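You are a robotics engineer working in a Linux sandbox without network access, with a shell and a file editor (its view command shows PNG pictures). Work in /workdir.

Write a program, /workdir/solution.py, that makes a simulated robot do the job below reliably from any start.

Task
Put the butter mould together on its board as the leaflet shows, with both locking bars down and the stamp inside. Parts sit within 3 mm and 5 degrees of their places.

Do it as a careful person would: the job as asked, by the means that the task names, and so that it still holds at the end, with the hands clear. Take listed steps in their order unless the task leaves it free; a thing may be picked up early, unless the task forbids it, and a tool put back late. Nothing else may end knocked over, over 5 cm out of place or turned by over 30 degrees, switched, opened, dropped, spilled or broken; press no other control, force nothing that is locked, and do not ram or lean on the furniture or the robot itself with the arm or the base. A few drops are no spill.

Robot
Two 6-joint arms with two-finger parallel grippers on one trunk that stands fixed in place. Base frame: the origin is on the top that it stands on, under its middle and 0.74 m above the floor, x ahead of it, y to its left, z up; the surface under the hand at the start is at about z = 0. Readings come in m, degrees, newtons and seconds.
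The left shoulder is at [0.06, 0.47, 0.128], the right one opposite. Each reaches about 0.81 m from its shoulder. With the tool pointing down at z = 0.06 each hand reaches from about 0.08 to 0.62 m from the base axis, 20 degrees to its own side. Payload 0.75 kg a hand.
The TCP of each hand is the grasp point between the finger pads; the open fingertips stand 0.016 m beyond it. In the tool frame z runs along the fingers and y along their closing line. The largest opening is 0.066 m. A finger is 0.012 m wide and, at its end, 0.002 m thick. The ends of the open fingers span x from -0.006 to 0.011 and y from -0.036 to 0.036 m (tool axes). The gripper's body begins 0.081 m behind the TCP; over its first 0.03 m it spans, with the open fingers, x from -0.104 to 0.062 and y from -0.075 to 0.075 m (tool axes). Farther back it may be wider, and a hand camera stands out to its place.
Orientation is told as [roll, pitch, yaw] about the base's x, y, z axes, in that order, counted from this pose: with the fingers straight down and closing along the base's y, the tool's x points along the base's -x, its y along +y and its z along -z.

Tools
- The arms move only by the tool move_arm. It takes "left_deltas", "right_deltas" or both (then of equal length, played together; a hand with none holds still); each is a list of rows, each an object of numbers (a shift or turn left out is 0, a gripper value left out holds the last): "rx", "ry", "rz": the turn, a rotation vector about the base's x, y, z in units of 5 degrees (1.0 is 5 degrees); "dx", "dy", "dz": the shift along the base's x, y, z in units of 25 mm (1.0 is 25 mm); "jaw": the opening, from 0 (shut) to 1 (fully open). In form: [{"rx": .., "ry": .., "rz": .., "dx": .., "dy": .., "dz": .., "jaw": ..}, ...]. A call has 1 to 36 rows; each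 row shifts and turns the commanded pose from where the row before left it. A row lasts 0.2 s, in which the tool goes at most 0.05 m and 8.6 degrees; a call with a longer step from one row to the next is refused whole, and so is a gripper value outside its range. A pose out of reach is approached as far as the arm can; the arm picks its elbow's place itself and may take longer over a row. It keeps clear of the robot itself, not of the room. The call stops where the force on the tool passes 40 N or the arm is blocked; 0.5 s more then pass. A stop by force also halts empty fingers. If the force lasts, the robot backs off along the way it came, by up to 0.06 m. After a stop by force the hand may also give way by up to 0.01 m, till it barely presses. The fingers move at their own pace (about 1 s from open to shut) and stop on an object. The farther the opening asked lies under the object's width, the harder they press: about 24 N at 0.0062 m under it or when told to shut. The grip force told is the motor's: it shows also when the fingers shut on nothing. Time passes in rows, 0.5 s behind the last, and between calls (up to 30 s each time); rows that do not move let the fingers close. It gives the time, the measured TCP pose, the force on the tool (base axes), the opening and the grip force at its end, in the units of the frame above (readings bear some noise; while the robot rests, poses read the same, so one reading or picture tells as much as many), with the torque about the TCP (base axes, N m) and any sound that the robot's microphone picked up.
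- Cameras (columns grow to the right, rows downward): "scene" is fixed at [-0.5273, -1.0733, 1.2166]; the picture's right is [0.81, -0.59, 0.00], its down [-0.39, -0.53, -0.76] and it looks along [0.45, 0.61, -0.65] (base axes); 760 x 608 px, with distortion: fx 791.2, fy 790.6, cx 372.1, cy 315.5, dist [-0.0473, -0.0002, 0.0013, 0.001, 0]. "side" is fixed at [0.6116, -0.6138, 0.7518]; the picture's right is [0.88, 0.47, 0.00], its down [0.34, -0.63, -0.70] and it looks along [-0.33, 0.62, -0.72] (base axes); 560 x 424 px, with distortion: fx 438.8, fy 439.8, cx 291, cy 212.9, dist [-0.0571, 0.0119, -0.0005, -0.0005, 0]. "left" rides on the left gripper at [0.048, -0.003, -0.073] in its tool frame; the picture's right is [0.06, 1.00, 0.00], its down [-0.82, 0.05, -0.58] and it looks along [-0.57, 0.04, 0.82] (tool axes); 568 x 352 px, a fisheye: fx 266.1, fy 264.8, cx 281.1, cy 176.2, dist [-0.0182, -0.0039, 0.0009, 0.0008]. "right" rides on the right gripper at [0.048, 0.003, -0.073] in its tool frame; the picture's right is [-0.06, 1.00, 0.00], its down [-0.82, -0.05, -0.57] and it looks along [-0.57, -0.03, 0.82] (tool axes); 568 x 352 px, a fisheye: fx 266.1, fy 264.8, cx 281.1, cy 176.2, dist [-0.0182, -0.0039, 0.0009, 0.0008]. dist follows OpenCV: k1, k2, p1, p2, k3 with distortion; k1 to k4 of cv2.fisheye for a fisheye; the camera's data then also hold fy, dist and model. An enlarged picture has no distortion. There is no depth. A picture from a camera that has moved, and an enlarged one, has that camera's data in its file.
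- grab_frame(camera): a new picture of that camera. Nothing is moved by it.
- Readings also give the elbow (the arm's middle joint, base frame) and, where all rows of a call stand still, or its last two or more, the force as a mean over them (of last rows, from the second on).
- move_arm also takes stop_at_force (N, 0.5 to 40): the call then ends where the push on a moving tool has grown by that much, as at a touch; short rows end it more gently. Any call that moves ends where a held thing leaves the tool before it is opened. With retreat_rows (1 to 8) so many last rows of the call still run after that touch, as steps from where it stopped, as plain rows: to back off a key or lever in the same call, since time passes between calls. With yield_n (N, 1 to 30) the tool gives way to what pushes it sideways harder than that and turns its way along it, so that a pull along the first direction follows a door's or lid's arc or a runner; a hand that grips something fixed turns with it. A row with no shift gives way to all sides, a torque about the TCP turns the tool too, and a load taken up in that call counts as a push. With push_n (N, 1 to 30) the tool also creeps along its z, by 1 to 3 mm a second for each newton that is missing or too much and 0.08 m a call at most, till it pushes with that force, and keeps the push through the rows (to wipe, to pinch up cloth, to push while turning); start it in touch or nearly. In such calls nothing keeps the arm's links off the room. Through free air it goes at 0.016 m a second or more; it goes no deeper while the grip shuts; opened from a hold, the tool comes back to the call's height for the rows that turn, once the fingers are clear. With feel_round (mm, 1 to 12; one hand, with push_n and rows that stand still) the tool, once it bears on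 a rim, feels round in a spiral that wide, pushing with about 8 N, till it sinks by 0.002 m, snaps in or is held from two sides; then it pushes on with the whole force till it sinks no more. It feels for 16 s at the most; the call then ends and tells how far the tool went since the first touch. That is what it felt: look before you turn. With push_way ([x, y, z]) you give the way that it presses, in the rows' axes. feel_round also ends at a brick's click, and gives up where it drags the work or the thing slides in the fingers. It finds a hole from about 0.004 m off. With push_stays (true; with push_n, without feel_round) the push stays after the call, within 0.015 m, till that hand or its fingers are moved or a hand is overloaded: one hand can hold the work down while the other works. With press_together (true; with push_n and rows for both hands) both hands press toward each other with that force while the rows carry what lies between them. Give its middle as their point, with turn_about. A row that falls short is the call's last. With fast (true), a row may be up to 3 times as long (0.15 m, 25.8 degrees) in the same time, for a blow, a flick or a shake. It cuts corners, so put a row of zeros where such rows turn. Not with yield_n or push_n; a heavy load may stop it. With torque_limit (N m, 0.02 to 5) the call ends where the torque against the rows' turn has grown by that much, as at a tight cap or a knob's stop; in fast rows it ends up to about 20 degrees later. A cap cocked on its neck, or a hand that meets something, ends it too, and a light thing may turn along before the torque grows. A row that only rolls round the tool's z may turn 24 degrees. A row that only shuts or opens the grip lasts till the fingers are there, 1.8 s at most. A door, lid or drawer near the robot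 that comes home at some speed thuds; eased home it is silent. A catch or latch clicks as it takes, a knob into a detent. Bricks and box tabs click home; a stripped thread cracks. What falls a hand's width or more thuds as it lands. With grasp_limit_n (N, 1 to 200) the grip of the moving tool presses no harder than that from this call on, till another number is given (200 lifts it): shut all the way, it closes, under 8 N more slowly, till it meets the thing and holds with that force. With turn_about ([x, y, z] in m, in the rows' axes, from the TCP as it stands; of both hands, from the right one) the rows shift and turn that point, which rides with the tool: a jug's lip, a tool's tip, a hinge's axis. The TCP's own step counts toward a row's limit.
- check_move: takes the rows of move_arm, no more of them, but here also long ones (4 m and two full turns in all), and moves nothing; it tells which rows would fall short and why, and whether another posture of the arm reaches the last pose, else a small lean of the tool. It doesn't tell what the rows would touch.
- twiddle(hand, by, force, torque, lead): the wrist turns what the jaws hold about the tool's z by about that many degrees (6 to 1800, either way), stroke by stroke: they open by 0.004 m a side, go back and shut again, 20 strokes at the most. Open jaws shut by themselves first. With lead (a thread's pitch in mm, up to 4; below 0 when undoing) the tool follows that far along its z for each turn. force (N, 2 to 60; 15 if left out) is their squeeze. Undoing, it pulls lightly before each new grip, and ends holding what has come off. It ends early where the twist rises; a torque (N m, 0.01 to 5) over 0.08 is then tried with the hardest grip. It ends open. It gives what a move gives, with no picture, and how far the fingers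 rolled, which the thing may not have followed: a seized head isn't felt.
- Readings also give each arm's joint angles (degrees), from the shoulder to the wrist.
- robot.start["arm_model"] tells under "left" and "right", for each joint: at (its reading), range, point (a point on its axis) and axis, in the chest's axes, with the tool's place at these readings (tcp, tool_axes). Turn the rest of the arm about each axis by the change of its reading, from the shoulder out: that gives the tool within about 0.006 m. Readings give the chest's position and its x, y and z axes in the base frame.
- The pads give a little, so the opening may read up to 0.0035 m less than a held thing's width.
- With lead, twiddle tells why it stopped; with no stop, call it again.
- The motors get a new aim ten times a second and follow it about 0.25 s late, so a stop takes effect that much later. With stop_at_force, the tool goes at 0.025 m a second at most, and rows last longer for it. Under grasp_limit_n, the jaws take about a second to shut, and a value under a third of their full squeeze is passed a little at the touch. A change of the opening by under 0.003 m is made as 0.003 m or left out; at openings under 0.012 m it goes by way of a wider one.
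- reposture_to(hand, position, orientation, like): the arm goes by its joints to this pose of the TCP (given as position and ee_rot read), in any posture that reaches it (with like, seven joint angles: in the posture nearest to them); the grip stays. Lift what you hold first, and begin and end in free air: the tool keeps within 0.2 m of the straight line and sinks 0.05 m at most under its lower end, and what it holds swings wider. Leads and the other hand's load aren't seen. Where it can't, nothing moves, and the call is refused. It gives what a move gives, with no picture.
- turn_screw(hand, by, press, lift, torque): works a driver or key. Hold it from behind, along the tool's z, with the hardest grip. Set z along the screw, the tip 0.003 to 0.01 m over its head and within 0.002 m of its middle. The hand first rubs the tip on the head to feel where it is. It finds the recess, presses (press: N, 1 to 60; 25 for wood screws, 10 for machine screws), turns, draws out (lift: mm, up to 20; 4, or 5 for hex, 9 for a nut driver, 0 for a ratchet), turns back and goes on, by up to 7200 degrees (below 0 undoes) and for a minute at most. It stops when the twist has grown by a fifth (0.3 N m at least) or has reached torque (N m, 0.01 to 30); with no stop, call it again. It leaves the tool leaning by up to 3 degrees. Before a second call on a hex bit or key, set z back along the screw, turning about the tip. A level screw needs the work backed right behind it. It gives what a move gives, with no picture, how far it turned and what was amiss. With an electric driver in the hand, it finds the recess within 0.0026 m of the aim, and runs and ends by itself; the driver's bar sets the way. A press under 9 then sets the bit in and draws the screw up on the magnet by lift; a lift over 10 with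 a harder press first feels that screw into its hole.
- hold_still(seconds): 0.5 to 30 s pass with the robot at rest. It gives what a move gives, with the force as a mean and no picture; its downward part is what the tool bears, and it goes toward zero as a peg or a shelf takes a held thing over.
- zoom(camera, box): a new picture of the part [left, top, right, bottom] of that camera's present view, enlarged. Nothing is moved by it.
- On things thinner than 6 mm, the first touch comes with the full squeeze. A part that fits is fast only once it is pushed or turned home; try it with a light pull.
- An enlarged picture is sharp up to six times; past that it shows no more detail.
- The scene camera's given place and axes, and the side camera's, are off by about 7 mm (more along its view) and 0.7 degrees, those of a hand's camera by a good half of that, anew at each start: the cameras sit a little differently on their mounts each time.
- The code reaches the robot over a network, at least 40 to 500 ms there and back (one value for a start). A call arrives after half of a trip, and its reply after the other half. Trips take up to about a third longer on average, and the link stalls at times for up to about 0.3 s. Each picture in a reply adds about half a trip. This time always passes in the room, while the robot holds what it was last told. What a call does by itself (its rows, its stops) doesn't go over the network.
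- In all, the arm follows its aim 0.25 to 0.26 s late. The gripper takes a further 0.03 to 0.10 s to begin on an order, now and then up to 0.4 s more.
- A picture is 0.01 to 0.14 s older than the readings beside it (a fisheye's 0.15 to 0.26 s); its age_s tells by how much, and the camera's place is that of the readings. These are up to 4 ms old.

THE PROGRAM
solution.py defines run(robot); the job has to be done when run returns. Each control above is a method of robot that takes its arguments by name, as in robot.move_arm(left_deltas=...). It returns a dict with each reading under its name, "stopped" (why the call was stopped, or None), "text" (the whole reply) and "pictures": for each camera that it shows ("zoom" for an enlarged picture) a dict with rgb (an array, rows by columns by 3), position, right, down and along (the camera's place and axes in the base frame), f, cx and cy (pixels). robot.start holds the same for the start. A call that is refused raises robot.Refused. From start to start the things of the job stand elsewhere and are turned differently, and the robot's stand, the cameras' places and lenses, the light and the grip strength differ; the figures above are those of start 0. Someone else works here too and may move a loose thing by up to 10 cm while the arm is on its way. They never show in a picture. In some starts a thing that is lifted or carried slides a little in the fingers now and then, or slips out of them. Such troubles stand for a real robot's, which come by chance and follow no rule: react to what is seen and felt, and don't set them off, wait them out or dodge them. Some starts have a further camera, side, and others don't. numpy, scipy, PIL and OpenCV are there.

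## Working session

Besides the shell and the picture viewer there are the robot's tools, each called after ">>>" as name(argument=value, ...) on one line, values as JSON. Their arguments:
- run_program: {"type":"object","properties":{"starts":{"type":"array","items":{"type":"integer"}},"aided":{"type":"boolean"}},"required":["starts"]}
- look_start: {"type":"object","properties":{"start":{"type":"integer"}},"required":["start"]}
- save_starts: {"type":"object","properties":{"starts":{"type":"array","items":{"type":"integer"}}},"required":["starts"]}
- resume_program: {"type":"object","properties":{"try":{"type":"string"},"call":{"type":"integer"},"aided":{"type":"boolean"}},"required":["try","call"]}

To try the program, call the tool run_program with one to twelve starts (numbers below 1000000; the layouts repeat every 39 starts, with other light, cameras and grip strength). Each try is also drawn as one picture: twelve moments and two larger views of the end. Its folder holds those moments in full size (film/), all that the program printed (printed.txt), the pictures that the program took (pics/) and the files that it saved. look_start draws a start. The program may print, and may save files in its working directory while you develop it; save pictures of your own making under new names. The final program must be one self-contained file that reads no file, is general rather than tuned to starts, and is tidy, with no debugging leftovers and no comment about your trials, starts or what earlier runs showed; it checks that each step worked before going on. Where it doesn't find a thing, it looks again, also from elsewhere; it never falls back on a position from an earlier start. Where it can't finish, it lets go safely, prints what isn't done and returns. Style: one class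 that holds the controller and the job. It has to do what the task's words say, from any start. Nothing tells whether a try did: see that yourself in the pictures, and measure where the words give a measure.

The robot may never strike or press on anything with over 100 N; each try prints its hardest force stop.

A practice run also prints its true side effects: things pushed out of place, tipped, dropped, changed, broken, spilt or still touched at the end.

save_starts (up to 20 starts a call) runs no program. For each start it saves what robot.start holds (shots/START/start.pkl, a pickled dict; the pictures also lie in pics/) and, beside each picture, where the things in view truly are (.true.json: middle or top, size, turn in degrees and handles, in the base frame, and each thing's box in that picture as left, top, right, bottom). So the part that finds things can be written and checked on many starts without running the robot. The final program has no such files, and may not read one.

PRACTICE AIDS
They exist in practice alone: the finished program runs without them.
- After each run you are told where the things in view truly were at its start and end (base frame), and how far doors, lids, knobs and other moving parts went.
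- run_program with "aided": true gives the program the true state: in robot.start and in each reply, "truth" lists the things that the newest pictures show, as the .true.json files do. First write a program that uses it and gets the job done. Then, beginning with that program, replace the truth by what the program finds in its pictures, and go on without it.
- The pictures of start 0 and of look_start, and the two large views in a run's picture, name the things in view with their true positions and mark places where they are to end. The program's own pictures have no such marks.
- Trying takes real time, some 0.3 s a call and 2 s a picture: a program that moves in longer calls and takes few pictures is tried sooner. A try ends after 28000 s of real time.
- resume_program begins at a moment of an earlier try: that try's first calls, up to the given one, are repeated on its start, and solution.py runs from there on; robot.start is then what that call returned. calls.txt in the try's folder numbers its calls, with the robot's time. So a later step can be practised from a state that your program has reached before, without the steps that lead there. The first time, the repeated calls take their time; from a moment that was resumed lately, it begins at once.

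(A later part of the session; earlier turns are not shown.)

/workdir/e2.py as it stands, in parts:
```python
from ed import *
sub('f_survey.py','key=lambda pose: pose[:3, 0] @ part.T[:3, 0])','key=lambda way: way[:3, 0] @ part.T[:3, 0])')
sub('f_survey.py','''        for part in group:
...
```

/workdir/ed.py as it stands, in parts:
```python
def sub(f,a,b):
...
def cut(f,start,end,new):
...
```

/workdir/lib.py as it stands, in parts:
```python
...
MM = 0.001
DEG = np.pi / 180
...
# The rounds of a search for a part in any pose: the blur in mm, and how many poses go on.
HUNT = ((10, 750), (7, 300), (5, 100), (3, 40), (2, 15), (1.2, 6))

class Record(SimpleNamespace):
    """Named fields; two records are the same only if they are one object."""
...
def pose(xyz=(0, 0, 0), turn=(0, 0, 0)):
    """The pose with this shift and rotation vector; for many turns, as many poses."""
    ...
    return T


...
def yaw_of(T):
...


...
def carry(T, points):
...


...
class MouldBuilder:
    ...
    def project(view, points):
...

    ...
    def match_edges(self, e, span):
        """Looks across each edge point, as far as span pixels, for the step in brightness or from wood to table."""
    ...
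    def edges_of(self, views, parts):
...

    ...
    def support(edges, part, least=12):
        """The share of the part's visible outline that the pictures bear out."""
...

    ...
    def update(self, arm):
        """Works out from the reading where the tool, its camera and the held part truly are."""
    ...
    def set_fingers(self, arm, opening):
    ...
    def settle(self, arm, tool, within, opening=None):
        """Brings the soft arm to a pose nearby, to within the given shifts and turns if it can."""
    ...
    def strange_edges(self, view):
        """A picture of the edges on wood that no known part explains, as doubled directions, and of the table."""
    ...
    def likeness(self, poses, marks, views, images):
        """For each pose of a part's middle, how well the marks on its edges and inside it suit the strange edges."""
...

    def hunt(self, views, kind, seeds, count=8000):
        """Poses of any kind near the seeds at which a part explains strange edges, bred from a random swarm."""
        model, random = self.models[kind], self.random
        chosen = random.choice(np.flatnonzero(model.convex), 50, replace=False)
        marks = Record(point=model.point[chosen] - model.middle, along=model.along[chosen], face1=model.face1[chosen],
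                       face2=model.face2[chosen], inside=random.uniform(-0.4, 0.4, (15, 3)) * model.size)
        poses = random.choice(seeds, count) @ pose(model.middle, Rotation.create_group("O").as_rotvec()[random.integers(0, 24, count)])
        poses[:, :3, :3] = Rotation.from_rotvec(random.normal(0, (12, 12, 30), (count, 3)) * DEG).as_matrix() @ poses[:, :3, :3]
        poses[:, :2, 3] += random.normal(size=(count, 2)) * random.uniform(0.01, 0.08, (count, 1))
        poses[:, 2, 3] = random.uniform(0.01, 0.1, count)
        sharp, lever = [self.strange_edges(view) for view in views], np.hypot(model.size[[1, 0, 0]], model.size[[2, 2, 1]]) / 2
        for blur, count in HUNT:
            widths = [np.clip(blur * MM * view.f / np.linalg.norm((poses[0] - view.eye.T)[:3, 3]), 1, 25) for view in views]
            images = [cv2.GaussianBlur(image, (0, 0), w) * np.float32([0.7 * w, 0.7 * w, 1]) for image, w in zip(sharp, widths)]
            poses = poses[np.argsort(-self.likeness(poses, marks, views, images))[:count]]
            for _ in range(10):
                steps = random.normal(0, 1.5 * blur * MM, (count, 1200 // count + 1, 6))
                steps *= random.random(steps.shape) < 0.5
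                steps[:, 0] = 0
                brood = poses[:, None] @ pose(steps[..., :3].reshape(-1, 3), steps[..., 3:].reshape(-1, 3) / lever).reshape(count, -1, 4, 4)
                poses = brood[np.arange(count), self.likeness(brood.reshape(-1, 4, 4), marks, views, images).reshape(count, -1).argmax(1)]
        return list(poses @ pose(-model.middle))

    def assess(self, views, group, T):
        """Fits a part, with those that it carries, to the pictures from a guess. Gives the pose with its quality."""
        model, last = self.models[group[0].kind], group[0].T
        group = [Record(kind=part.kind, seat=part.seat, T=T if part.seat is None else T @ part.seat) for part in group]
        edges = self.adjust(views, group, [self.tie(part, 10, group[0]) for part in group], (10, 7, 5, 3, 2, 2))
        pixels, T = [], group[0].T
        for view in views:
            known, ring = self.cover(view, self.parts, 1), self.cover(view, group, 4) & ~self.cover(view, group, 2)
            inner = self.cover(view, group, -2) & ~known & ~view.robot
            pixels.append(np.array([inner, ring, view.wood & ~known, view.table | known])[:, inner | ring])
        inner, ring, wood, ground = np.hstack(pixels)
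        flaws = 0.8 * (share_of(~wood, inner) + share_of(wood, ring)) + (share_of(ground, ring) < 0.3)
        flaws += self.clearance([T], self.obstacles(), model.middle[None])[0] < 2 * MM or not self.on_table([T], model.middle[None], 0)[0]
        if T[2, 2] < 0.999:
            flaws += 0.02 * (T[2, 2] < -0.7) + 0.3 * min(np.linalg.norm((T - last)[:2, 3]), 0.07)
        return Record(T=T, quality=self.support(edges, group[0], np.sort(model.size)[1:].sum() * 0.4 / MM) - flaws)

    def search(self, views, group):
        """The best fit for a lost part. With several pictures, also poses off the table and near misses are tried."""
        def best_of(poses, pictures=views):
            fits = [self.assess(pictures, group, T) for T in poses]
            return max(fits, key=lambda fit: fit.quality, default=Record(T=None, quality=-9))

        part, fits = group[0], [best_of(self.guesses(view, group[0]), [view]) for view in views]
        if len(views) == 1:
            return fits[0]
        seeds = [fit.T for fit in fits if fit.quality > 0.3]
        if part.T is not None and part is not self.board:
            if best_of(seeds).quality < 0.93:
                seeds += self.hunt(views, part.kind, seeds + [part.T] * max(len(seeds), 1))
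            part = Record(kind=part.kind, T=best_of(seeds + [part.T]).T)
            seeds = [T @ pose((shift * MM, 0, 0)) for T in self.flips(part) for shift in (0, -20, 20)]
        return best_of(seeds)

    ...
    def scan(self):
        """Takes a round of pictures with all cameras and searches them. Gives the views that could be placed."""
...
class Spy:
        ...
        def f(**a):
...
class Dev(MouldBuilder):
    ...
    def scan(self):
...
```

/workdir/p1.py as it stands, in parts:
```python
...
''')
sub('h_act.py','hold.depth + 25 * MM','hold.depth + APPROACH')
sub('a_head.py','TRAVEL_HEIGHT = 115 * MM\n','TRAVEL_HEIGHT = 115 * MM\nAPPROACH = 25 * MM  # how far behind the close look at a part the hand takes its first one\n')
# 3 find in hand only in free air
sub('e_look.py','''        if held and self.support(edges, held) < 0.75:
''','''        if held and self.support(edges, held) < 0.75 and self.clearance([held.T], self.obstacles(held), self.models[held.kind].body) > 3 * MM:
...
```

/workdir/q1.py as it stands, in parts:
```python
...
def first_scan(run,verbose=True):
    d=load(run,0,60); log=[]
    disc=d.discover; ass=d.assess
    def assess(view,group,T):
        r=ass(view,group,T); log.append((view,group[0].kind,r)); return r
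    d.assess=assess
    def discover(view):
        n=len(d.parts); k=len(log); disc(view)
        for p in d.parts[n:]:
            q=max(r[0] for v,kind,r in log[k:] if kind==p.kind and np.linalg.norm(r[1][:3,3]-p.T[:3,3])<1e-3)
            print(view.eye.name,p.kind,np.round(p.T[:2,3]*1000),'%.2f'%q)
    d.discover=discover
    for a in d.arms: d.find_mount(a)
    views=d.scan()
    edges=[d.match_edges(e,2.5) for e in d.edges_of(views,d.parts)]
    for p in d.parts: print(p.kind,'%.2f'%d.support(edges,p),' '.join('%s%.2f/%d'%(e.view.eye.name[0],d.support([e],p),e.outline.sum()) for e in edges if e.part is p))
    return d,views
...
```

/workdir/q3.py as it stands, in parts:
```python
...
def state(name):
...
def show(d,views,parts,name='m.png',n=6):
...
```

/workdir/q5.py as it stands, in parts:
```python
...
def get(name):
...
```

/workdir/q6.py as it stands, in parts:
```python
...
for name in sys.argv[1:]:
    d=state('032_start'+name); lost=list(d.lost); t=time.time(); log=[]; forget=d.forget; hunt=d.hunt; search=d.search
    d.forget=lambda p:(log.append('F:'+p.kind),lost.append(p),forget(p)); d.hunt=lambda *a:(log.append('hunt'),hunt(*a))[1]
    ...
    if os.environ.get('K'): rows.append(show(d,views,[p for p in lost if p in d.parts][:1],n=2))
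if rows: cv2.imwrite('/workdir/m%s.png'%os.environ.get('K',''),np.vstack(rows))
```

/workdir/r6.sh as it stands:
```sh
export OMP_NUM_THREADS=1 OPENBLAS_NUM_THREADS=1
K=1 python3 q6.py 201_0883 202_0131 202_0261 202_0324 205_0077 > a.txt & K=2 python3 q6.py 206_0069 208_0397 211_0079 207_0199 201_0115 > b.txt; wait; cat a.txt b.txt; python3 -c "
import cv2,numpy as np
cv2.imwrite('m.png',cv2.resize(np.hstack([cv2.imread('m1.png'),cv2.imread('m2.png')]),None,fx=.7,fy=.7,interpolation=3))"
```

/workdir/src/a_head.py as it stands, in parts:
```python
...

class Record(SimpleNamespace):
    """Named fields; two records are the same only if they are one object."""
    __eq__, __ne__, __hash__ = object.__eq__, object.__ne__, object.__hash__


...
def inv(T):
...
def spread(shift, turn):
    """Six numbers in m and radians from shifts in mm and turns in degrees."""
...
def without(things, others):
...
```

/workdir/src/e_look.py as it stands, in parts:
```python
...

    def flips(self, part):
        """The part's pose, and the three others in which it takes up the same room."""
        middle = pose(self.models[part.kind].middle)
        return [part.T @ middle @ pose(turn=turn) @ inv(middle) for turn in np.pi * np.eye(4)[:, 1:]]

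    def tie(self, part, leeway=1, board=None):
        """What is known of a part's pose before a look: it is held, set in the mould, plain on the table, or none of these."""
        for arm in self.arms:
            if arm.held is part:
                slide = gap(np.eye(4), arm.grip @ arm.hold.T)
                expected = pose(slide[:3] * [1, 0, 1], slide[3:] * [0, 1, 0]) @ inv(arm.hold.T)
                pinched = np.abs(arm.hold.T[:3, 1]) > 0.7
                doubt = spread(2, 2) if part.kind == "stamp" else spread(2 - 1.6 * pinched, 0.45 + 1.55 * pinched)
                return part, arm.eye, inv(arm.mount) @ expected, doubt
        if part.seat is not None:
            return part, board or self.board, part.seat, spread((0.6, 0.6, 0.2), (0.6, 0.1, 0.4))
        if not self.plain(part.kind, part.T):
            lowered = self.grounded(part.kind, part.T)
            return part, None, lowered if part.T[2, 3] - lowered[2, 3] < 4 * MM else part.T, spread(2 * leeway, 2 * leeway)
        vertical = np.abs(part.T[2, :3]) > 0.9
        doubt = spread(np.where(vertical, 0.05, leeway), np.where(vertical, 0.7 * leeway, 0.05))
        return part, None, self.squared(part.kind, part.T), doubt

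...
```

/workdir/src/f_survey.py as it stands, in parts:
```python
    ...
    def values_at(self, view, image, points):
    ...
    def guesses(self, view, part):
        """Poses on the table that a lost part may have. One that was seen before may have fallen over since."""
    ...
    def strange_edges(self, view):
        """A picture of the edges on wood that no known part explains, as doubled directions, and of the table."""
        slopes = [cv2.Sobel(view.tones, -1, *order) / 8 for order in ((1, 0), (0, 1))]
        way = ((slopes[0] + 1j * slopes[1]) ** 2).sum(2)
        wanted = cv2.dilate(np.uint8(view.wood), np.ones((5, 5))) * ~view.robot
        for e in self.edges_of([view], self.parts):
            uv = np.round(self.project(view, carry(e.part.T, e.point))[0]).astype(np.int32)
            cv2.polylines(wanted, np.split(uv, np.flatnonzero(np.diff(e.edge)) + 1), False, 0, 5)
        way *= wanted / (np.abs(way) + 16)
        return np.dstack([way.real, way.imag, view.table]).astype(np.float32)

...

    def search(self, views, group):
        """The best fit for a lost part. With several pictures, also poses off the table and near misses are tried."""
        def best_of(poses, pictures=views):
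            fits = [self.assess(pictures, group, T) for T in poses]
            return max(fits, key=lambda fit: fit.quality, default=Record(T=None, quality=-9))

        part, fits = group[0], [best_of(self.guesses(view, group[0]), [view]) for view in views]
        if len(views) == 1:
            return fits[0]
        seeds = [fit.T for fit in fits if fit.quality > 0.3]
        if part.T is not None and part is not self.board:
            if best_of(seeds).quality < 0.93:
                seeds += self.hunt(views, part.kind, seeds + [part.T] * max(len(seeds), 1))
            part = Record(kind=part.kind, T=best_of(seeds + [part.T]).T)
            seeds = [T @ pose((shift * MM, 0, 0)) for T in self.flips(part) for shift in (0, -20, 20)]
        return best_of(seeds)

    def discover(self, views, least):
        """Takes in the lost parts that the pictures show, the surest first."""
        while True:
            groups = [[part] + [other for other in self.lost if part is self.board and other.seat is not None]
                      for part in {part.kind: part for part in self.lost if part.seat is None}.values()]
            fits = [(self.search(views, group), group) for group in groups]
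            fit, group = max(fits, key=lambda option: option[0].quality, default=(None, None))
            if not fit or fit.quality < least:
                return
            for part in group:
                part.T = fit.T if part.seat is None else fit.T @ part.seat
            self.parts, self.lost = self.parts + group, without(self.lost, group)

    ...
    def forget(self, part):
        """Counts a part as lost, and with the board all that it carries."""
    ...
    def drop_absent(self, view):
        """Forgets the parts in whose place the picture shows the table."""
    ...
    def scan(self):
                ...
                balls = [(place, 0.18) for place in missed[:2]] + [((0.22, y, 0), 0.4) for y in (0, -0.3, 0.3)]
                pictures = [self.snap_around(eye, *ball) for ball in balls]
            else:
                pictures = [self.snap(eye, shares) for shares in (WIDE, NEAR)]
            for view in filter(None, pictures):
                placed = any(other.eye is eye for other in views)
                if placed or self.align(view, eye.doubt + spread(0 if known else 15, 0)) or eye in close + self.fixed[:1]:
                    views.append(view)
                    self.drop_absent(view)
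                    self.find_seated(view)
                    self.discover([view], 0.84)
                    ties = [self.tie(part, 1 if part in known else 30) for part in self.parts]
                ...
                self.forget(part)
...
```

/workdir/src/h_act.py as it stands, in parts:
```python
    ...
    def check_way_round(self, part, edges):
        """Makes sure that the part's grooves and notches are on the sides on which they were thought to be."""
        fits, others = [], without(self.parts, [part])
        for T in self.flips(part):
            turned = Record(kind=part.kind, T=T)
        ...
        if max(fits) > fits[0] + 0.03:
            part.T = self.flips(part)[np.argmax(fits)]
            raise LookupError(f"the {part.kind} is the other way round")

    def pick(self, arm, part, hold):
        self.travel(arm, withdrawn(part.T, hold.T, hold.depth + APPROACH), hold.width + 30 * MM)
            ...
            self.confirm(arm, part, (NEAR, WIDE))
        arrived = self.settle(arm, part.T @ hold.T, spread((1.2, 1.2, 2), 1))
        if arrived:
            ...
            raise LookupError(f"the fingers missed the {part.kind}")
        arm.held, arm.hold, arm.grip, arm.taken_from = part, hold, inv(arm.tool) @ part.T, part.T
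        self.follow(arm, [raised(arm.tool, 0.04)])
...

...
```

```bash
cd /workdir && python3 - <<'E'
from ed import *
sub('f_survey.py','''model.middle[None], 0)[0]''','''model.middle[None], 5)[0]''')
cut('f_survey.py','    def hunt(','    def assess(','''    def hunt(self, views, part, seeds):
        """Poses of any kind near the seeds at which a part explains strange edges, bred from a random swarm."""
        def room(view):
            uv, local = self.project(view, part.T[:3, 3] * [1, 1, 0])
            return np.minimum(uv, view.size - uv).min() * abs(local[2]) / view.f

        model, random = self.models[part.kind], self.random
        views = {view.eye: view for view in sorted(views, key=room)}.values()
        sharp = [self.strange_edges(view) for view in views]
        chosen = random.choice(np.flatnonzero(model.convex), MARKS, replace=False)
        marks = Record(point=model.point[chosen] - model.middle, along=model.along[chosen], face1=model.face1[chosen],
                       face2=model.face2[chosen], inside=random.uniform(-0.4, 0.4, (15, 3)) * model.size)
        lever = np.hypot(model.size[[1, 0, 0]], model.size[[2, 2, 1]]) / 2
        poses = self.swarm(model, seeds, SWARM)
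        for blur, count in HUNT:
            widths = [np.clip(blur * MM * view.f / np.linalg.norm((part.T - view.eye.T)[:3, 3]), 1, 25) for view in views]
            images = [cv2.GaussianBlur(image, (0, 0), w) * np.float32([GAIN * w, GAIN * w, TAB]) for image, w in zip(sharp, widths)]
            scores = self.likeness(poses, marks, views, images)
            best = np.argsort(-scores)[:count]
            poses, scores = poses[best], scores[best]
            for _ in range(ITER):
                steps = random.normal(0, STEP * blur * MM, (count, 6)) * (random.random((count, 6)) < PICK)
                brood = poses @ pose(steps[:, :3], steps[:, 3:] / lever)
                trial = self.likeness(brood, marks, views, images)
                poses[trial > scores], scores = brood[trial > scores], np.maximum(trial, scores)
        return list(poses[np.argsort(-scores)[:6]] @ pose(-model.middle))

    def swarm(self, model, seeds, count):
        """Random poses of a part's middle round the seeds, with any face down."""
        random = self.random
        poses = random.choice(seeds, count) @ pose(model.middle)
        angles = random.normal(0, (20, 10, 0), (count, 3)) + 90 * random.integers(0, 4, (count, 3)) * [1, 0, 2]
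        angles[:, 1] += 90 * (random.random(count) < ONEND)
        angles[:, 2] += yaw_of(poses.T.swapaxes(0, 1)) / DEG + random.normal(0, 40, count)
        poses[:, :3, :3] = Rotation.from_euler("xyz", angles, degrees=True).as_matrix()
        poses[:, :2, 3] += random.normal(size=(count, 2)) * random.uniform(*SIG, (count, 1))
        poses[:, 2, 3] = random.uniform(0.01, 0.1, count)
        return poses

''')
sub('f_survey.py','self.hunt(views, part.kind, seeds','self.hunt(views, part, seeds')
sub('a_head.py','HUNT = ((10, 750), (7, 300), (5, 100), (3, 40), (2, 15), (1.2, 6))','HUNT = ((10, 1000), (7, 400), (5, 150), (3, 50), (1.5, 20))\nMARKS, SWARM, GAIN, TAB, ITER, STEP, PICK, ONEND, SIG = 50, 10000, 0.7, 1, 30, 1.2, 0.4, 0.1, (0.02, 0.1)')
E
python3 build.py lib; cat > q7.py <<'E'
from q3 import *
import lib
from q5 import get
from multiprocessing import Pool
cv2.setNumThreads(1)
N='201_0883 202_0131 202_0261 202_0324 205_0077 206_0069 208_0397 211_0079 207_0199 201_0115'.split()
def one(a):
    name,seed,cfg=a; vars(lib).update(cfg)
    d,views,part=get(name); d.random=np.random.default_rng(seed); t=time.time(); Ts=d.hunt(views,part,[part.T]); t=time.time()-t
    fit=max((d.assess(views,[part],T) for T in Ts[:4]),key=lambda f:f.quality)
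    return fit.quality,t,np.round(carry(fit.T,d.models[part.kind].middle)*1000),np.round(fit.T[2,:3],2)
if __name__=='__main__':
    base={k:getattr(lib,k) for k in 'HUNT MARKS SWARM GAIN TAB ITER STEP PICK ONEND SIG'.split()}; n=int(os.environ.get('S',3))
    for c in sys.argv[1:]:
        cfg={**base,**eval('dict(%s)'%c)}
        with Pool(2) as p: r=p.map(one,[(x,s,cfg) for x in N for s in range(n)])
        print(c,'ok',sum(x[0]>.75 for x in r),'/',len(r),'%.1fs'%np.mean([x[1] for x in r]),' | '.join(' '.join('%.2f'%x[0] for x in r[k*n:k*n+n]) for k in range(len(N))),flush=True)
        if os.environ.get('V'):
            for k in range(len(N)): print(N[k],*max(r[k*n:k*n+n],key=lambda x:x[0])[2:])
E
export OMP_NUM_THREADS=1 OPENBLAS_NUM_THREADS=1; V=1 python3 q7.py ""; python3 q7.py "TAB=2" "GAIN=0.4"
```

```text
 ok 17 / 30 3.3s -1.00 -0.52 0.63 | 0.95 0.63 0.95 | 0.93 0.93 0.93 | 0.49 -0.10 0.76 | -0.11 -0.10 0.77 | -0.47 0.03 0.28 | 0.73 0.87 0.87 | 0.95 0.84 0.95 | 0.69 0.85 0.84 | 0.96 0.97 0.97
201_0883 [149.  31.  59.] [-0.01  0.45 -0.9 ]
202_0131 [138. 263.  19.] [ 0.   -0.92  0.39]
202_0261 [ 37. 197.  18.] [-0.03  0.98  0.21]
202_0324 [ 87. 147.  29.] [ 0.07 -1.    0.03]
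205_0077 [425.  60.  30.] [ 0.01 -1.    0.01]
206_0069 [294.  49.  63.] [-0.49 -0.21  0.85]
208_0397 [197.  42.  73.] [0.   0.59 0.81]
211_0079 [442. 182.  52.] [ 0. -0.  1.]
207_0199 [ 297. -121.   21.] [-0.33 -0.92  0.2 ]
201_0115 [315.  65.  44.] [0.13 0.07 0.99]
TAB=2 ok 16 / 30 3.3s -1.03 -1.06 0.45 | 0.95 0.17 0.81 | 0.93 0.93 0.93 | 0.45 -0.14 0.70 | -0.47 -0.42 -0.05 | 0.36 -0.02 0.29 | 0.87 0.87 0.87 | 0.95 0.84 0.95 | 0.64 0.85 0.84 | 0.87 0.97 0.97
GAIN=0.4 ok 20 / 30 3.2s -1.04 -1.28 0.60 | 0.95 0.95 0.81 | 0.93 0.93 0.93 | 0.86 0.86 0.76 | 0.29 0.14 0.47 | -0.33 -0.00 0.28 | 0.87 0.87 0.87 | 0.95 0.84 0.95 | 0.85 0.85 0.70 | 0.87 0.97 0.97
```

```bash
cd /workdir && python3 - <<'E'
from ed import *
sub('f_survey.py','''        views = {view.eye: view for view in sorted(views, key=room)}.values()
''','''        views = {0: {view.eye: view for view in sorted(views, key=room)}.values(), 1: [v for v in views if room(v) > 0], 2: {v.eye: v for v in views[::-1]}.values()}[VIEWS]
''')
sub('f_survey.py','False, 0, 5)','False, 0, LW)')
sub('f_survey.py','(np.abs(way) + 16)','(np.abs(way) + SAT)')
sub('f_survey.py','''np.ones((5, 5))) * ~view.robot
''','''np.ones((5, 5))) * ~view.robot
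        if PAPER:
            wanted *= cv2.blur(np.float32(view.paper), (PAPER, PAPER)) < 0.15
''')
sub('a_head.py','MARKS, SWARM','VIEWS, LW, SAT, PAPER = 0, 5, 16, 0\nMARKS, SWARM')
sub('a_head.py','10000, 0.7,','10000, 0.4,')
E
sed -i "s/'HUNT MARKS/'VIEWS LW SAT PAPER HUNT MARKS/" q7.py; python3 build.py lib;export OMP_NUM_THREADS=1 OPENBLAS_NUM_THREADS=1; S=2 python3 q7.py "VIEWS=1" "VIEWS=2" "PAPER=41" "LW=3" "SAT=6" "SAT=40" "GAIN=0.25"
```

```text
VIEWS=1 ok 14 / 20 7.7s 0.53 0.81 | 0.95 0.63 | 0.81 0.93 | 0.47 -0.09 | -0.39 0.88 | 0.90 -0.30 | 0.87 0.87 | 0.84 0.84 | 0.85 0.85 | 0.97 0.97
VIEWS=2 ok 16 / 20 3.4s 0.91 0.91 | 0.95 0.32 | 0.93 0.93 | 0.41 0.25 | -0.40 0.86 | 0.90 0.91 | 0.87 0.87 | 0.95 0.84 | 0.85 0.85 | 0.97 0.97
PAPER=41 ok 12 / 20 3.1s 0.55 0.42 | 0.95 0.74 | 0.93 0.93 | 0.86 0.86 | 0.40 -0.48 | -0.15 0.09 | 0.87 0.87 | 0.95 0.84 | 0.69 0.85 | 0.97 0.97
LW=3 ok 11 / 20 3.1s -0.96 0.36 | 0.95 0.63 | 0.93 0.93 | 0.48 0.86 | 0.16 -0.16 | 0.81 0.29 | 0.74 0.87 | 0.95 0.84 | 0.70 0.85 | 0.87 0.97
SAT=6 ok 7 / 20 3.0s 0.47 0.40 | 0.95 -0.03 | 0.81 0.93 | 0.34 -0.27 | -0.23 -0.14 | -0.31 0.01 | 0.87 0.27 | 0.59 0.84 | 0.45 0.64 | 0.97 0.96
SAT=40 ok 10 / 20 2.8s -0.88 -1.08 | 0.95 0.75 | 0.93 0.93 | 0.48 0.86 | 0.46 -1.08 | 0.39 0.30 | 0.73 0.87 | 0.33 0.84 | 0.85 0.85 | 0.87 0.97
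GAIN=0.25 ok 12 / 20 3.1s 0.43 0.22 | 0.95 0.95 | 0.93 0.93 | 0.55 0.86 | -0.39 -0.22 | 0.23 0.14 | 0.87 0.87 | 0.95 0.84 | -0.95 0.85 | 0.87 0.97
```

```bash
cd /workdir && python3 - <<'E'
from ed import *
cut('f_survey.py','    def swarm(','    def assess(','')
cut('f_survey.py','    def hunt(','    def assess(','''    def swarm(self, model, seeds, count):
        """Random poses of a part's middle round the seeds, with any face down."""
        random = self.random
        seeds = random.choice(seeds, count) @ pose(model.middle)
        angles = random.normal(0, (20, 10, 40), (count, 3)) + random.integers(0, 4, (count, 3)) * [90, 0, 180]
        angles[:, 1] += 90 * (random.random(count) < 0.1)
        angles[:, 2] += np.arctan2(seeds[:, 1, 0], seeds[:, 0, 0]) / DEG
        places = seeds[:, :2, 3] + random.normal(size=(count, 2)) * random.uniform(0.02, 0.1, (count, 1))
        return pose(np.c_[places, random.uniform(0.01, 0.1, count)], Rotation.from_euler("xyz", angles * DEG).as_rotvec())

    def hunt(self, views, part, seeds):
        """Poses near the seeds at which a part explains strange edges, bred from a swarm with one picture of each camera."""
        model, random = self.models[part.kind], self.random
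        showing = [view for view in views if self.values_at(view, np.ones_like(view.wood), part.T[:3, 3] * [1, 1, 0])]
        views = {view.eye: view for view in random.permutation(showing or views)}.values()
        sharp = [self.strange_edges(view) for view in views]
        chosen = random.choice(np.flatnonzero(model.convex), 50, replace=False)
        marks = Record(point=model.point[chosen] - model.middle, along=model.along[chosen], face1=model.face1[chosen],
                       face2=model.face2[chosen], inside=random.uniform(-0.4, 0.4, (15, 3)) * model.size)
        lever = np.hypot(model.size[[1, 0, 0]], model.size[[2, 2, 1]]) / 2
        poses = self.swarm(model, seeds, 10000)
        for blur, count in HUNT:
            widths = [np.clip(blur * MM * view.f / np.linalg.norm((part.T - view.eye.T)[:3, 3]), 1, 25) for view in views]
            images = [cv2.GaussianBlur(image, (0, 0), w) * np.float32([w / 2, w / 2, 1]) for image, w in zip(sharp, widths)]
            scores = self.likeness(poses, marks, views, images)
            best = np.argsort(-scores)[:count]
            poses, scores = poses[best], scores[best]
            for _ in range(30):
                steps = random.normal(0, 1.2 * blur * MM, (count, 6)) * (random.random((count, 6)) < 0.4)
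                brood = poses @ pose(steps[:, :3], steps[:, 3:] / lever)
                trial = self.likeness(brood, marks, views, images)
                poses[trial > scores], scores = brood[trial > scores], np.maximum(trial, scores)
        return list(poses[np.argsort(-scores)[:4]] @ pose(-model.middle))

''')
sub('f_survey.py','False, 0, LW)','False, 0, 5)')
sub('f_survey.py','(np.abs(way) + SAT)','(np.abs(way) + 16)')
cut('f_survey.py','        if PAPER:','        for e in self.edges_of([view], self.parts):','')
cut('a_head.py','VIEWS, LW','\n\nclass Record','')
cut('f_survey.py','    def search(','    def discover(','''    def best_fit(self, views, group, poses):
        fits = [self.assess(views, group, T) for T in poses]
        return max(fits, key=lambda fit: fit.quality, default=Record(T=group[0].T, quality=-9))

    def search(self, views, group):
        """The best fit for a lost part. With several pictures, poses off the table are hunted for as well."""
        part = group[0]
        fits = [self.best_fit([view], group, self.guesses(view, part)) for view in views]
        if len(views) == 1:
            return fits[0]
        seeds = [fit.T for fit in fits if fit.quality > 0.3]
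        if part.T is None or part is self.board:
            return self.best_fit(views, group, seeds)
        best = self.best_fit(views, group, seeds + [part.T])
        for _ in range(5):
            if best.quality < 0.9:
                best = self.best_fit(views, group, [best.T] + self.hunt(views, part, seeds + [part.T] * (len(seeds) + 1)))
        shifts = [pose((shift * MM, 0, 0)) for shift in (0, -20, 20)]
        return self.best_fit(views, group, [T @ shift for T in self.flips(part.kind, best.T) for shift in shifts])

''')
cut('e_look.py','    def flips(','    def tie(','''    def flips(self, kind, T):
        """The pose, and the three others in which the part takes up the same room."""
        middle = pose(self.models[kind].middle)
        return T @ middle @ pose(turn=np.pi * np.eye(4)[:, 1:]) @ inv(middle)

''')
sub('h_act.py','''        fits, others = [], without(self.parts, [part])
        for T in self.flips(part):''','''        fits, poses, others = [], self.flips(part.kind, part.T), without(self.parts, [part])
        for T in poses:''')
sub('h_act.py','self.flips(part)[np.argmax(fits)]','poses[np.argmax(fits)]')
cut('h_act.py','        arrived = self.settle(arm, part.T @ hold.T','        arm.held, arm.hold, arm.grip','''        try:
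            self.grasp(arm, part, hold)
        except LookupError:
            arm.mishaps.append(arm.tool)
            self.forget(part)
            raise
''')
sub('h_act.py','''    def pick(self''','''    def grasp(self, arm, part, hold):
        arrived = self.settle(arm, part.T @ hold.T, spread((1.2, 1.2, 2), 1))
        if arrived:
            self.set_fingers(arm, 0)
        if not arrived or abs(arm.opening - hold.width + 1 * MM) > 3 * MM:
            raise LookupError(f"the fingers missed the {part.kind}")

    def pick(self''')
E
python3 build.py lib; sed -n '/^HUNT/,/^class/p' src/a_head.py; bash r6.sh
```

```text
HUNT = ((10, 1000), (7, 400), (5, 150), (3, 50), (1.5, 20))


class Record(SimpleNamespace):
201_0883 39s hunt hunt hunt hunt hunt end0.91 | end 0.93 [335 -60  18] [0.01 1.   0.  ]  | others 0.92
202_0131 49s hunt side0.95 | side 0.98 [123 286   7] [-0.   -0.92  0.39]  | others 0.97
202_0261 51s hunt hunt side0.93 | side 0.96 [ 67 195  11] [-0.03  0.98  0.21]  | others 0.93
202_0324 55s hunt hunt hunt hunt hunt side0.86 | side 0.91 [ 97 176  30] [-0.07 -1.   -0.03]  | others 0.95
205_0077 61s hunt hunt hunt hunt hunt side0.88 | side 0.95 [396  63  30] [-0.    1.    0.01]  | others 0.89
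206_0069 99s F:stamp hunt side0.90 stamp0.91 hunt side0.90 | side 0.91 [356  73  22] [-0. -0.  1.] stamp 0.97 [ 90 287   0] [-0.  0.  1.]  | others 0.98
208_0397 42s hunt hunt hunt hunt hunt bar0.87 | bar 0.87 [189  43  62] [0.   0.59 0.81]  | others 0.99
211_0079 49s hunt side0.95 | side 0.96 [443 182  22] [ 0. -0.  1.]  | others 0.76
207_0199 32s hunt hunt hunt hunt hunt end0.85 | end 0.93 [292 -96  16] [-0.33 -0.92  0.2 ]  | others 0.84
201_0115 52s hunt side0.97 | side 0.98 [311  63  14] [0.13 0.07 0.99]  | others 0.96
```

```bash
cd /workdir && export OMP_NUM_THREADS=1 OPENBLAS_NUM_THREADS=1; (python3 q6.py 20{0,1,2,3,4,5}_0002 200_0127 200_0208 200_0235 200_0339 200_0367 200_0403 200_0431 201_0278 201_0813 202_0027 202_0054 202_0151 202_0283 202_0297 203_0067 203_0096 203_0213 203_0286 > a.txt 2>&1 &) ; python3 q6.py 20{6,7,8,9}_0002 21{0,1}_0002 204_0187 204_0212 204_0241 204_0268 204_0295 207_0027 207_0445 207_0472 207_0538 208_0117 208_0344 208_0370 209_0027 209_0096 209_0277 209_0391 210_0119 210_0146 210_0179 210_0281 211_0027 211_0055 > b.txt 2>&1; sleep 20; cat a.txt b.txt
```

```text
200_0002 20s | 1.00 0.99 0.97 1.00 1.00 0.98 0.99 0.99  | others 1.00
201_0002 21s | 0.95 0.96 0.98 1.00 1.00 0.98 0.99 0.96  | others 1.00
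202_0002 17s | 1.00 0.98 0.99 1.00 1.00 0.95 0.99 0.96  | others 1.00
203_0002 22s | 0.97 0.99 0.99 1.00 1.00 0.95 0.98 0.95  | others 1.00
204_0002 22s | 0.99 0.99 0.96 1.00 1.00 0.99 0.98 0.99  | others 1.00
205_0002 23s | 1.00 0.96 0.98 0.96 1.00 0.93 0.99 0.94  | others 1.00
200_0127 8s | end 0.98 [ 387 -235    6] [ 0. -1.  0.]  | others 0.96
200_0208 7s | end 0.99 [ 392 -232    6] [ 0. -1.  0.]  | others 0.97
200_0235 8s | end 0.98 [ 396 -228    6] [ 0. -1.  0.]  | others 0.98
200_0339 10s | end 0.99 [230  66   6] [0. 1. 0.]  | others 0.96
200_0367 9s | end 0.99 [136 195   6] [0. 1. 0.]  | others 0.96
200_0403 8s | end 1.00 [139  73   6] [0. 1. 0.]  | others 0.96
200_0431 7s | end 1.00 [144  72   6] [0. 1. 0.]  | others 0.96
201_0278 10s | end 1.00 [ 360 -121    6] [ 0. -1. -0.]  | others 0.82
201_0813 9s | end 0.96 [ 153 -195    0] [-0.  0.  1.]  | others 0.97
202_0027 10s | side 0.99 [268 122   8] [-0. -1.  0.]  | others 0.96
202_0054 8s | side 0.98 [-143   74    0] [-0.  0.  1.]  | others 0.96
202_0151 9s | side 0.99 [198 351   8] [-0. -1.  0.]  | others 0.97
202_0283 66s hunt hunt hunt hunt hunt side0.82 | side 0.89 [ 80 224   8] [0.   0.97 0.25]  | others 0.91
202_0297 60s hunt hunt hunt hunt hunt side0.65 | LOST side | others 0.71
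203_0067 11s | side 0.98 [243 208   8] [-0.  1.  0.]  | others 0.94
203_0096 15s | side 0.98 [168 253   8] [-0.  1.  0.]  | others 0.94
203_0213 11s | side 0.94 [ 127 -109    0] [ 0. -0.  1.]  | others 0.95
206_0002 22s | 0.99 0.99 0.96 1.00 1.00 0.99 0.97 0.97  | others 1.00
207_0002 19s | 0.97 0.99 0.96 1.00 1.00 0.99 1.00 0.99  | others 1.00
208_0002 20s | 1.00 0.99 0.99 1.00 1.00 1.00 0.99 0.98  | others 1.00
209_0002 23s | 0.98 0.98 0.99 1.00 1.00 0.98 0.96 0.99  | others 1.00
210_0002 23s | 0.99 0.93 0.98 0.99 1.00 0.98 0.95 0.99  | others 1.00
211_0002 21s | 1.00 0.97 0.98 1.00 1.00 0.99 0.94 0.97  | others 1.00
204_0187 7s | end 1.00 [  67 -266    0] [0. 0. 1.]  | others 0.97
204_0212 7s | end 1.00 [  65 -279    6] [0. 1. 0.]  | others 0.98
204_0241 8s | end 1.00 [  67 -252    6] [ 0. -1.  0.]  | others 0.95
204_0268 8s | end 1.00 [  46 -107    6] [ 0. -1. -0.]  | others 0.96
204_0295 8s | end 1.00 [  52 -158    6] [-0. -1.  0.]  | others 0.94
207_0027 10s | side 0.97 [323 283   0] [ 0. -0.  1.]  | others 0.55
207_0445 9s | end 0.96 [ 336 -189    6] [ 0. -1.  0.]  | others 0.81
207_0472 11s | end 0.97 [ 275 -167    6] [ 0. -1.  0.]  | others 0.81
207_0538 12s | end 1.00 [ 211 -373    0] [-0.  0.  1.]  | others 0.88
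208_0117 11s | end 1.00 [ 258 -152    6] [-0. -1. -0.]  | others 0.95
208_0344 11s | bar 1.00 [ 386 -144    0] [-0. -0.  1.]  | others 0.97
208_0370 11s | bar 1.00 [ 392 -141    0] [-0. -0.  1.]  | others 0.99
209_0027 10s | side 0.99 [284 151   0] [-0. -0.  1.]  | others 0.97
209_0096 9s | side 0.98 [280 358   0] [-0. -0.  1.]  | others 0.97
209_0277 9s | bar 0.99 [ 435 -296    8] [0. 1. 0.]  | others 0.96
209_0391 12s | bar 0.99 [ 166 -172    0] [ 0. -0.  1.]  | others 0.98
210_0119 11s | end 1.00 [ 274 -121    6] [0. 1. 0.]  | others 0.94
210_0146 11s | end 0.99 [150 -58   6] [-0. -1.  0.]  | others 0.98
210_0179 8s | end 1.00 [  35 -276    6] [ 0. -1.  0.]  | others 0.99
210_0281 14s | end 0.96 [193 -38   6] [ 0.  1. -0.]  | others 0.98
211_0027 39s F:side side0.96 | side 0.97 [159  88   0] [-0.  0.  1.]  | others 0.96
211_0055 13s F:bar | side 0.97 [276  94   8] [-0.  1. -0.] bar 0.81 [275 -25   8] [-0.  1.  0.]  | others 0.95
```

```bash
cd /workdir && python3 - <<'E'
from ed import *
sub('f_survey.py','''                    self.drop_absent(view)
''','''                    self.drop_absent(view)
                    known = without(known, self.lost)
''')
E
python3 build.py lib; export OMP_NUM_THREADS=1 OPENBLAS_NUM_THREADS=1; K=1 python3 q6.py 211_0055 & K=2 python3 q4.py 202_0297; wait;  python3 -c "
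import cv2,numpy as np
a,b=cv2.imread('m1.png'),cv2.imread('m2.png'); cv2.imwrite('m.png',np.hstack([a,np.pad(b,((0,60),(0,0),(0,0)))]))"
```

```text
211_0055 49s F:bar F:bar hunt hunt hunt hunt hunt bar0.80 | side 0.98 [276  94   8] [-0.  1. -0.] bar 0.81 [275 -25   8] [ 0. -1.  0.]  | others 0.95
```

View /workdir/m.png

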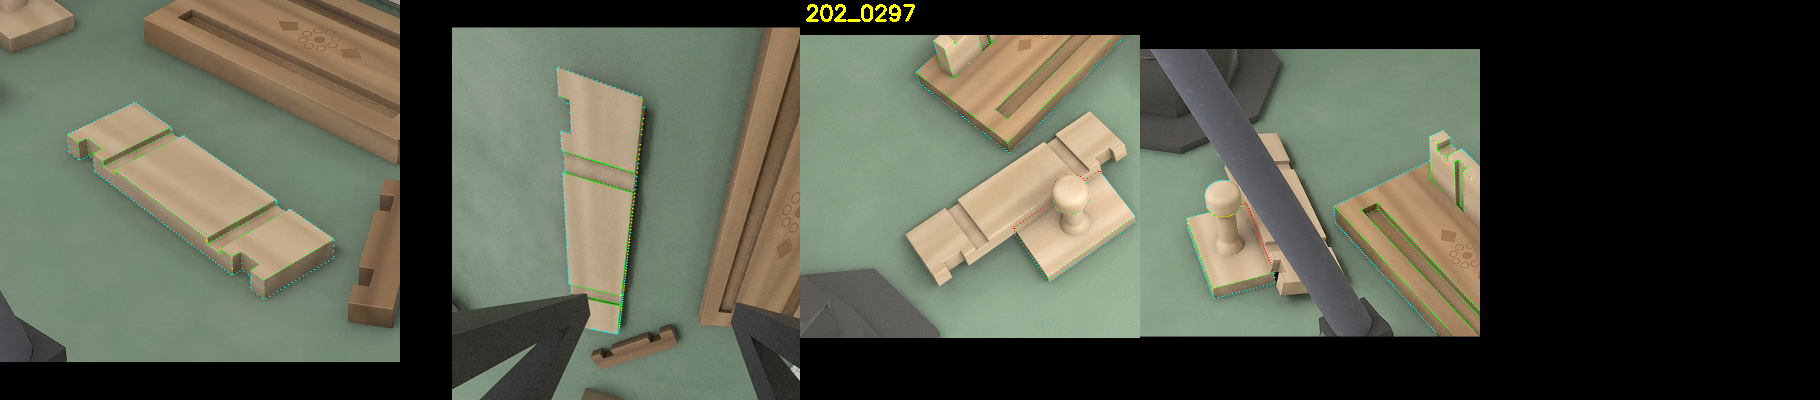

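```bash
cd /workdir && cat > q8.py <<'E'
from q3 import *
name,kind=sys.argv[1:3]
d=state('032_start'+name); search=d.search; keep=[]
def sr(v,g):
    r=search(v,g)
    if len(v)>1 and g[0].kind==kind: keep.append(r)
    return r
d.search=sr; views=d.scan(); r=keep[-1]
p=[x for x in d.parts if x.kind==kind and np.allclose(x.T,r.T)] or [Record(kind=kind,T=r.T,seat=None)]
e=[d.match_edges(e,2.5) for e in d.edges_of(views,p)]
print(r.quality,' '.join('%s%.2f/%d'%(x.view.eye.name[:2],d.support([x],p[0]),x.outline.sum()) for x in e))
cv2.imwrite('/workdir/m%s.png'%os.environ['K'],show(d,views,p,n=5))
E
export OMP_NUM_THREADS=1 OPENBLAS_NUM_THREADS=1; K=1 python3 q8.py 211_0055 bar & K=2 python3 q8.py 202_0297 side; wait;  python3 -c "
import cv2,numpy as np
cv2.imwrite('m.png',np.vstack([cv2.imread('m1.png'),cv2.imread('m2.png')]))"
```

```text
0.8000701926109431 le0.96/116 le0.93/116 sc0.99/112 sc0.66/112 sc0.64/112 sc0.66/112 ri0.98/99 si0.99/72 si0.66/111 si0.67/111 si0.87/111
0.6519813359708206 sc0.57/198 sc0.74/145 sc0.71/198 le0.00/7 si0.70/96 si0.88/77 si1.00/26 si0.88/78
```

View /workdir/m.png

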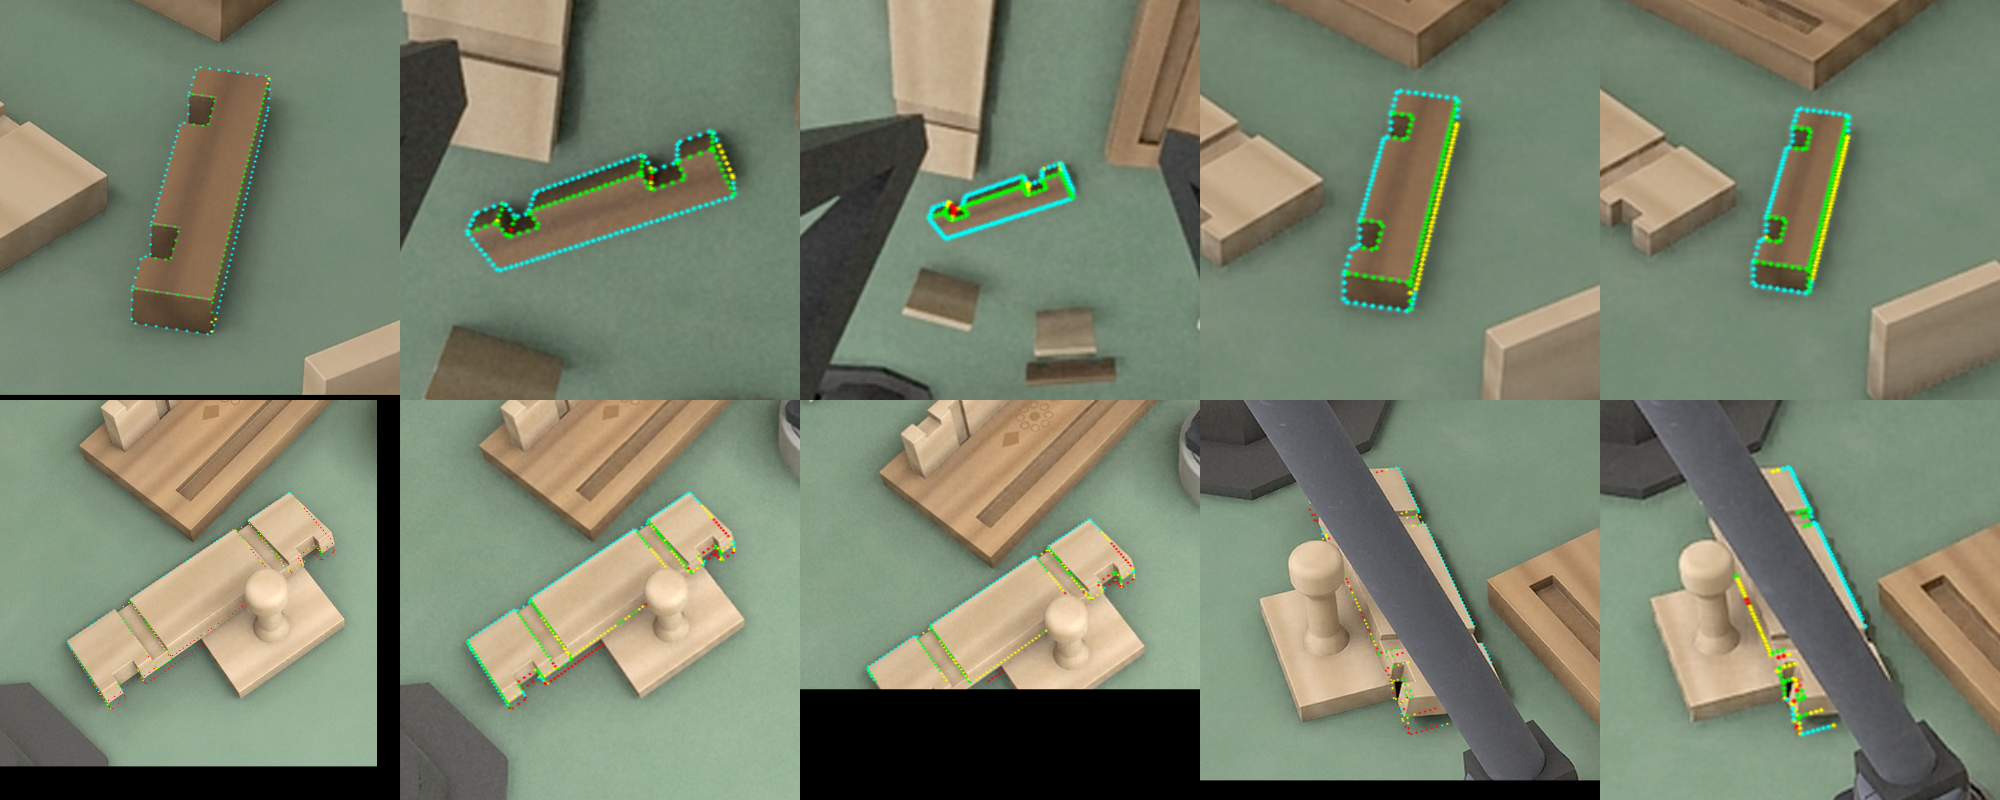

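```bash
cd /workdir && python3 - <<'E'
from ed import *
cut('f_survey.py','        shifts = [pose((shift * MM','    def discover(','''        changes = [pose((shift * MM, 0, 0), (roll * DEG, 0, 0)) for shift, roll in ((0, 0), (-20, 0), (20, 0), (0, -8), (0, 8))]
        return self.best_fit(views, group, [T @ change for T in self.flips(part.kind, best.T) for change in changes])

''')
E
python3 build.py lib; export OMP_NUM_THREADS=1 OPENBLAS_NUM_THREADS=1; python3 q6.py 202_0297 & python3 t15.py 0 7 37 2>&1 | tail -12 | cut -c1-200; wait; python3 build.py dev_exp11.py SETBACKS=18 DROPS=3
```

```text
Traceback (most recent call last):
  File "/workdir/t15.py", line 16, in <module>
    s+=go(m,o,m.from_polar(o,[np.sign(o.shoulder[1])*5*DEG,0.26,0.24,0,0,0]),'park')
       ~~^^^^^^^^^^^^^^^^^^^^^^^^^^^^^^^^^^^^^^^^^^^^^^^^^^^^^^^^^^^^^^^^^^^^^^^^^^^
  File "/workdir/t15.py", line 4, in go
    load = carry(arm.grip, m.models[arm.held.kind].body) if arm.held else FINGER_POINTS
                                                                          ^^^^^^^^^^^^^
NameError: name 'FINGER_POINTS' is not defined
202_0297 63s hunt hunt hunt hunt hunt side0.96 | side 0.98 [ 80 224   8] [0.   0.97 0.25]  | others 0.91
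```

```bash
cd /workdir && sed -i 's/FINGER_POINTS/finger_points()/' t15.py; export OMP_NUM_THREADS=1 OPENBLAS_NUM_THREADS=1; python3 t15.py 0 7 2>&1 | cut -c1-260 & python3 t15.py 37 34 2>&1 | cut -c1-260; wait; tail -4 solution.py
```

```text
37  siL siL enR enR baL baR stL
34  siR siL(3,1) enL enL baL baL stR
0  siL siL enR enR baR baR>(0.13,-0.05) baL stL
7  siL siL enR enL(3,1) baR baR>(0.28,-0.08) baL stL
    d.P('END sim',d.robot.last['t'],'robot wall',d.robot.wall)
CHEAT=False
SETBACKS=18
DROPS=3
```

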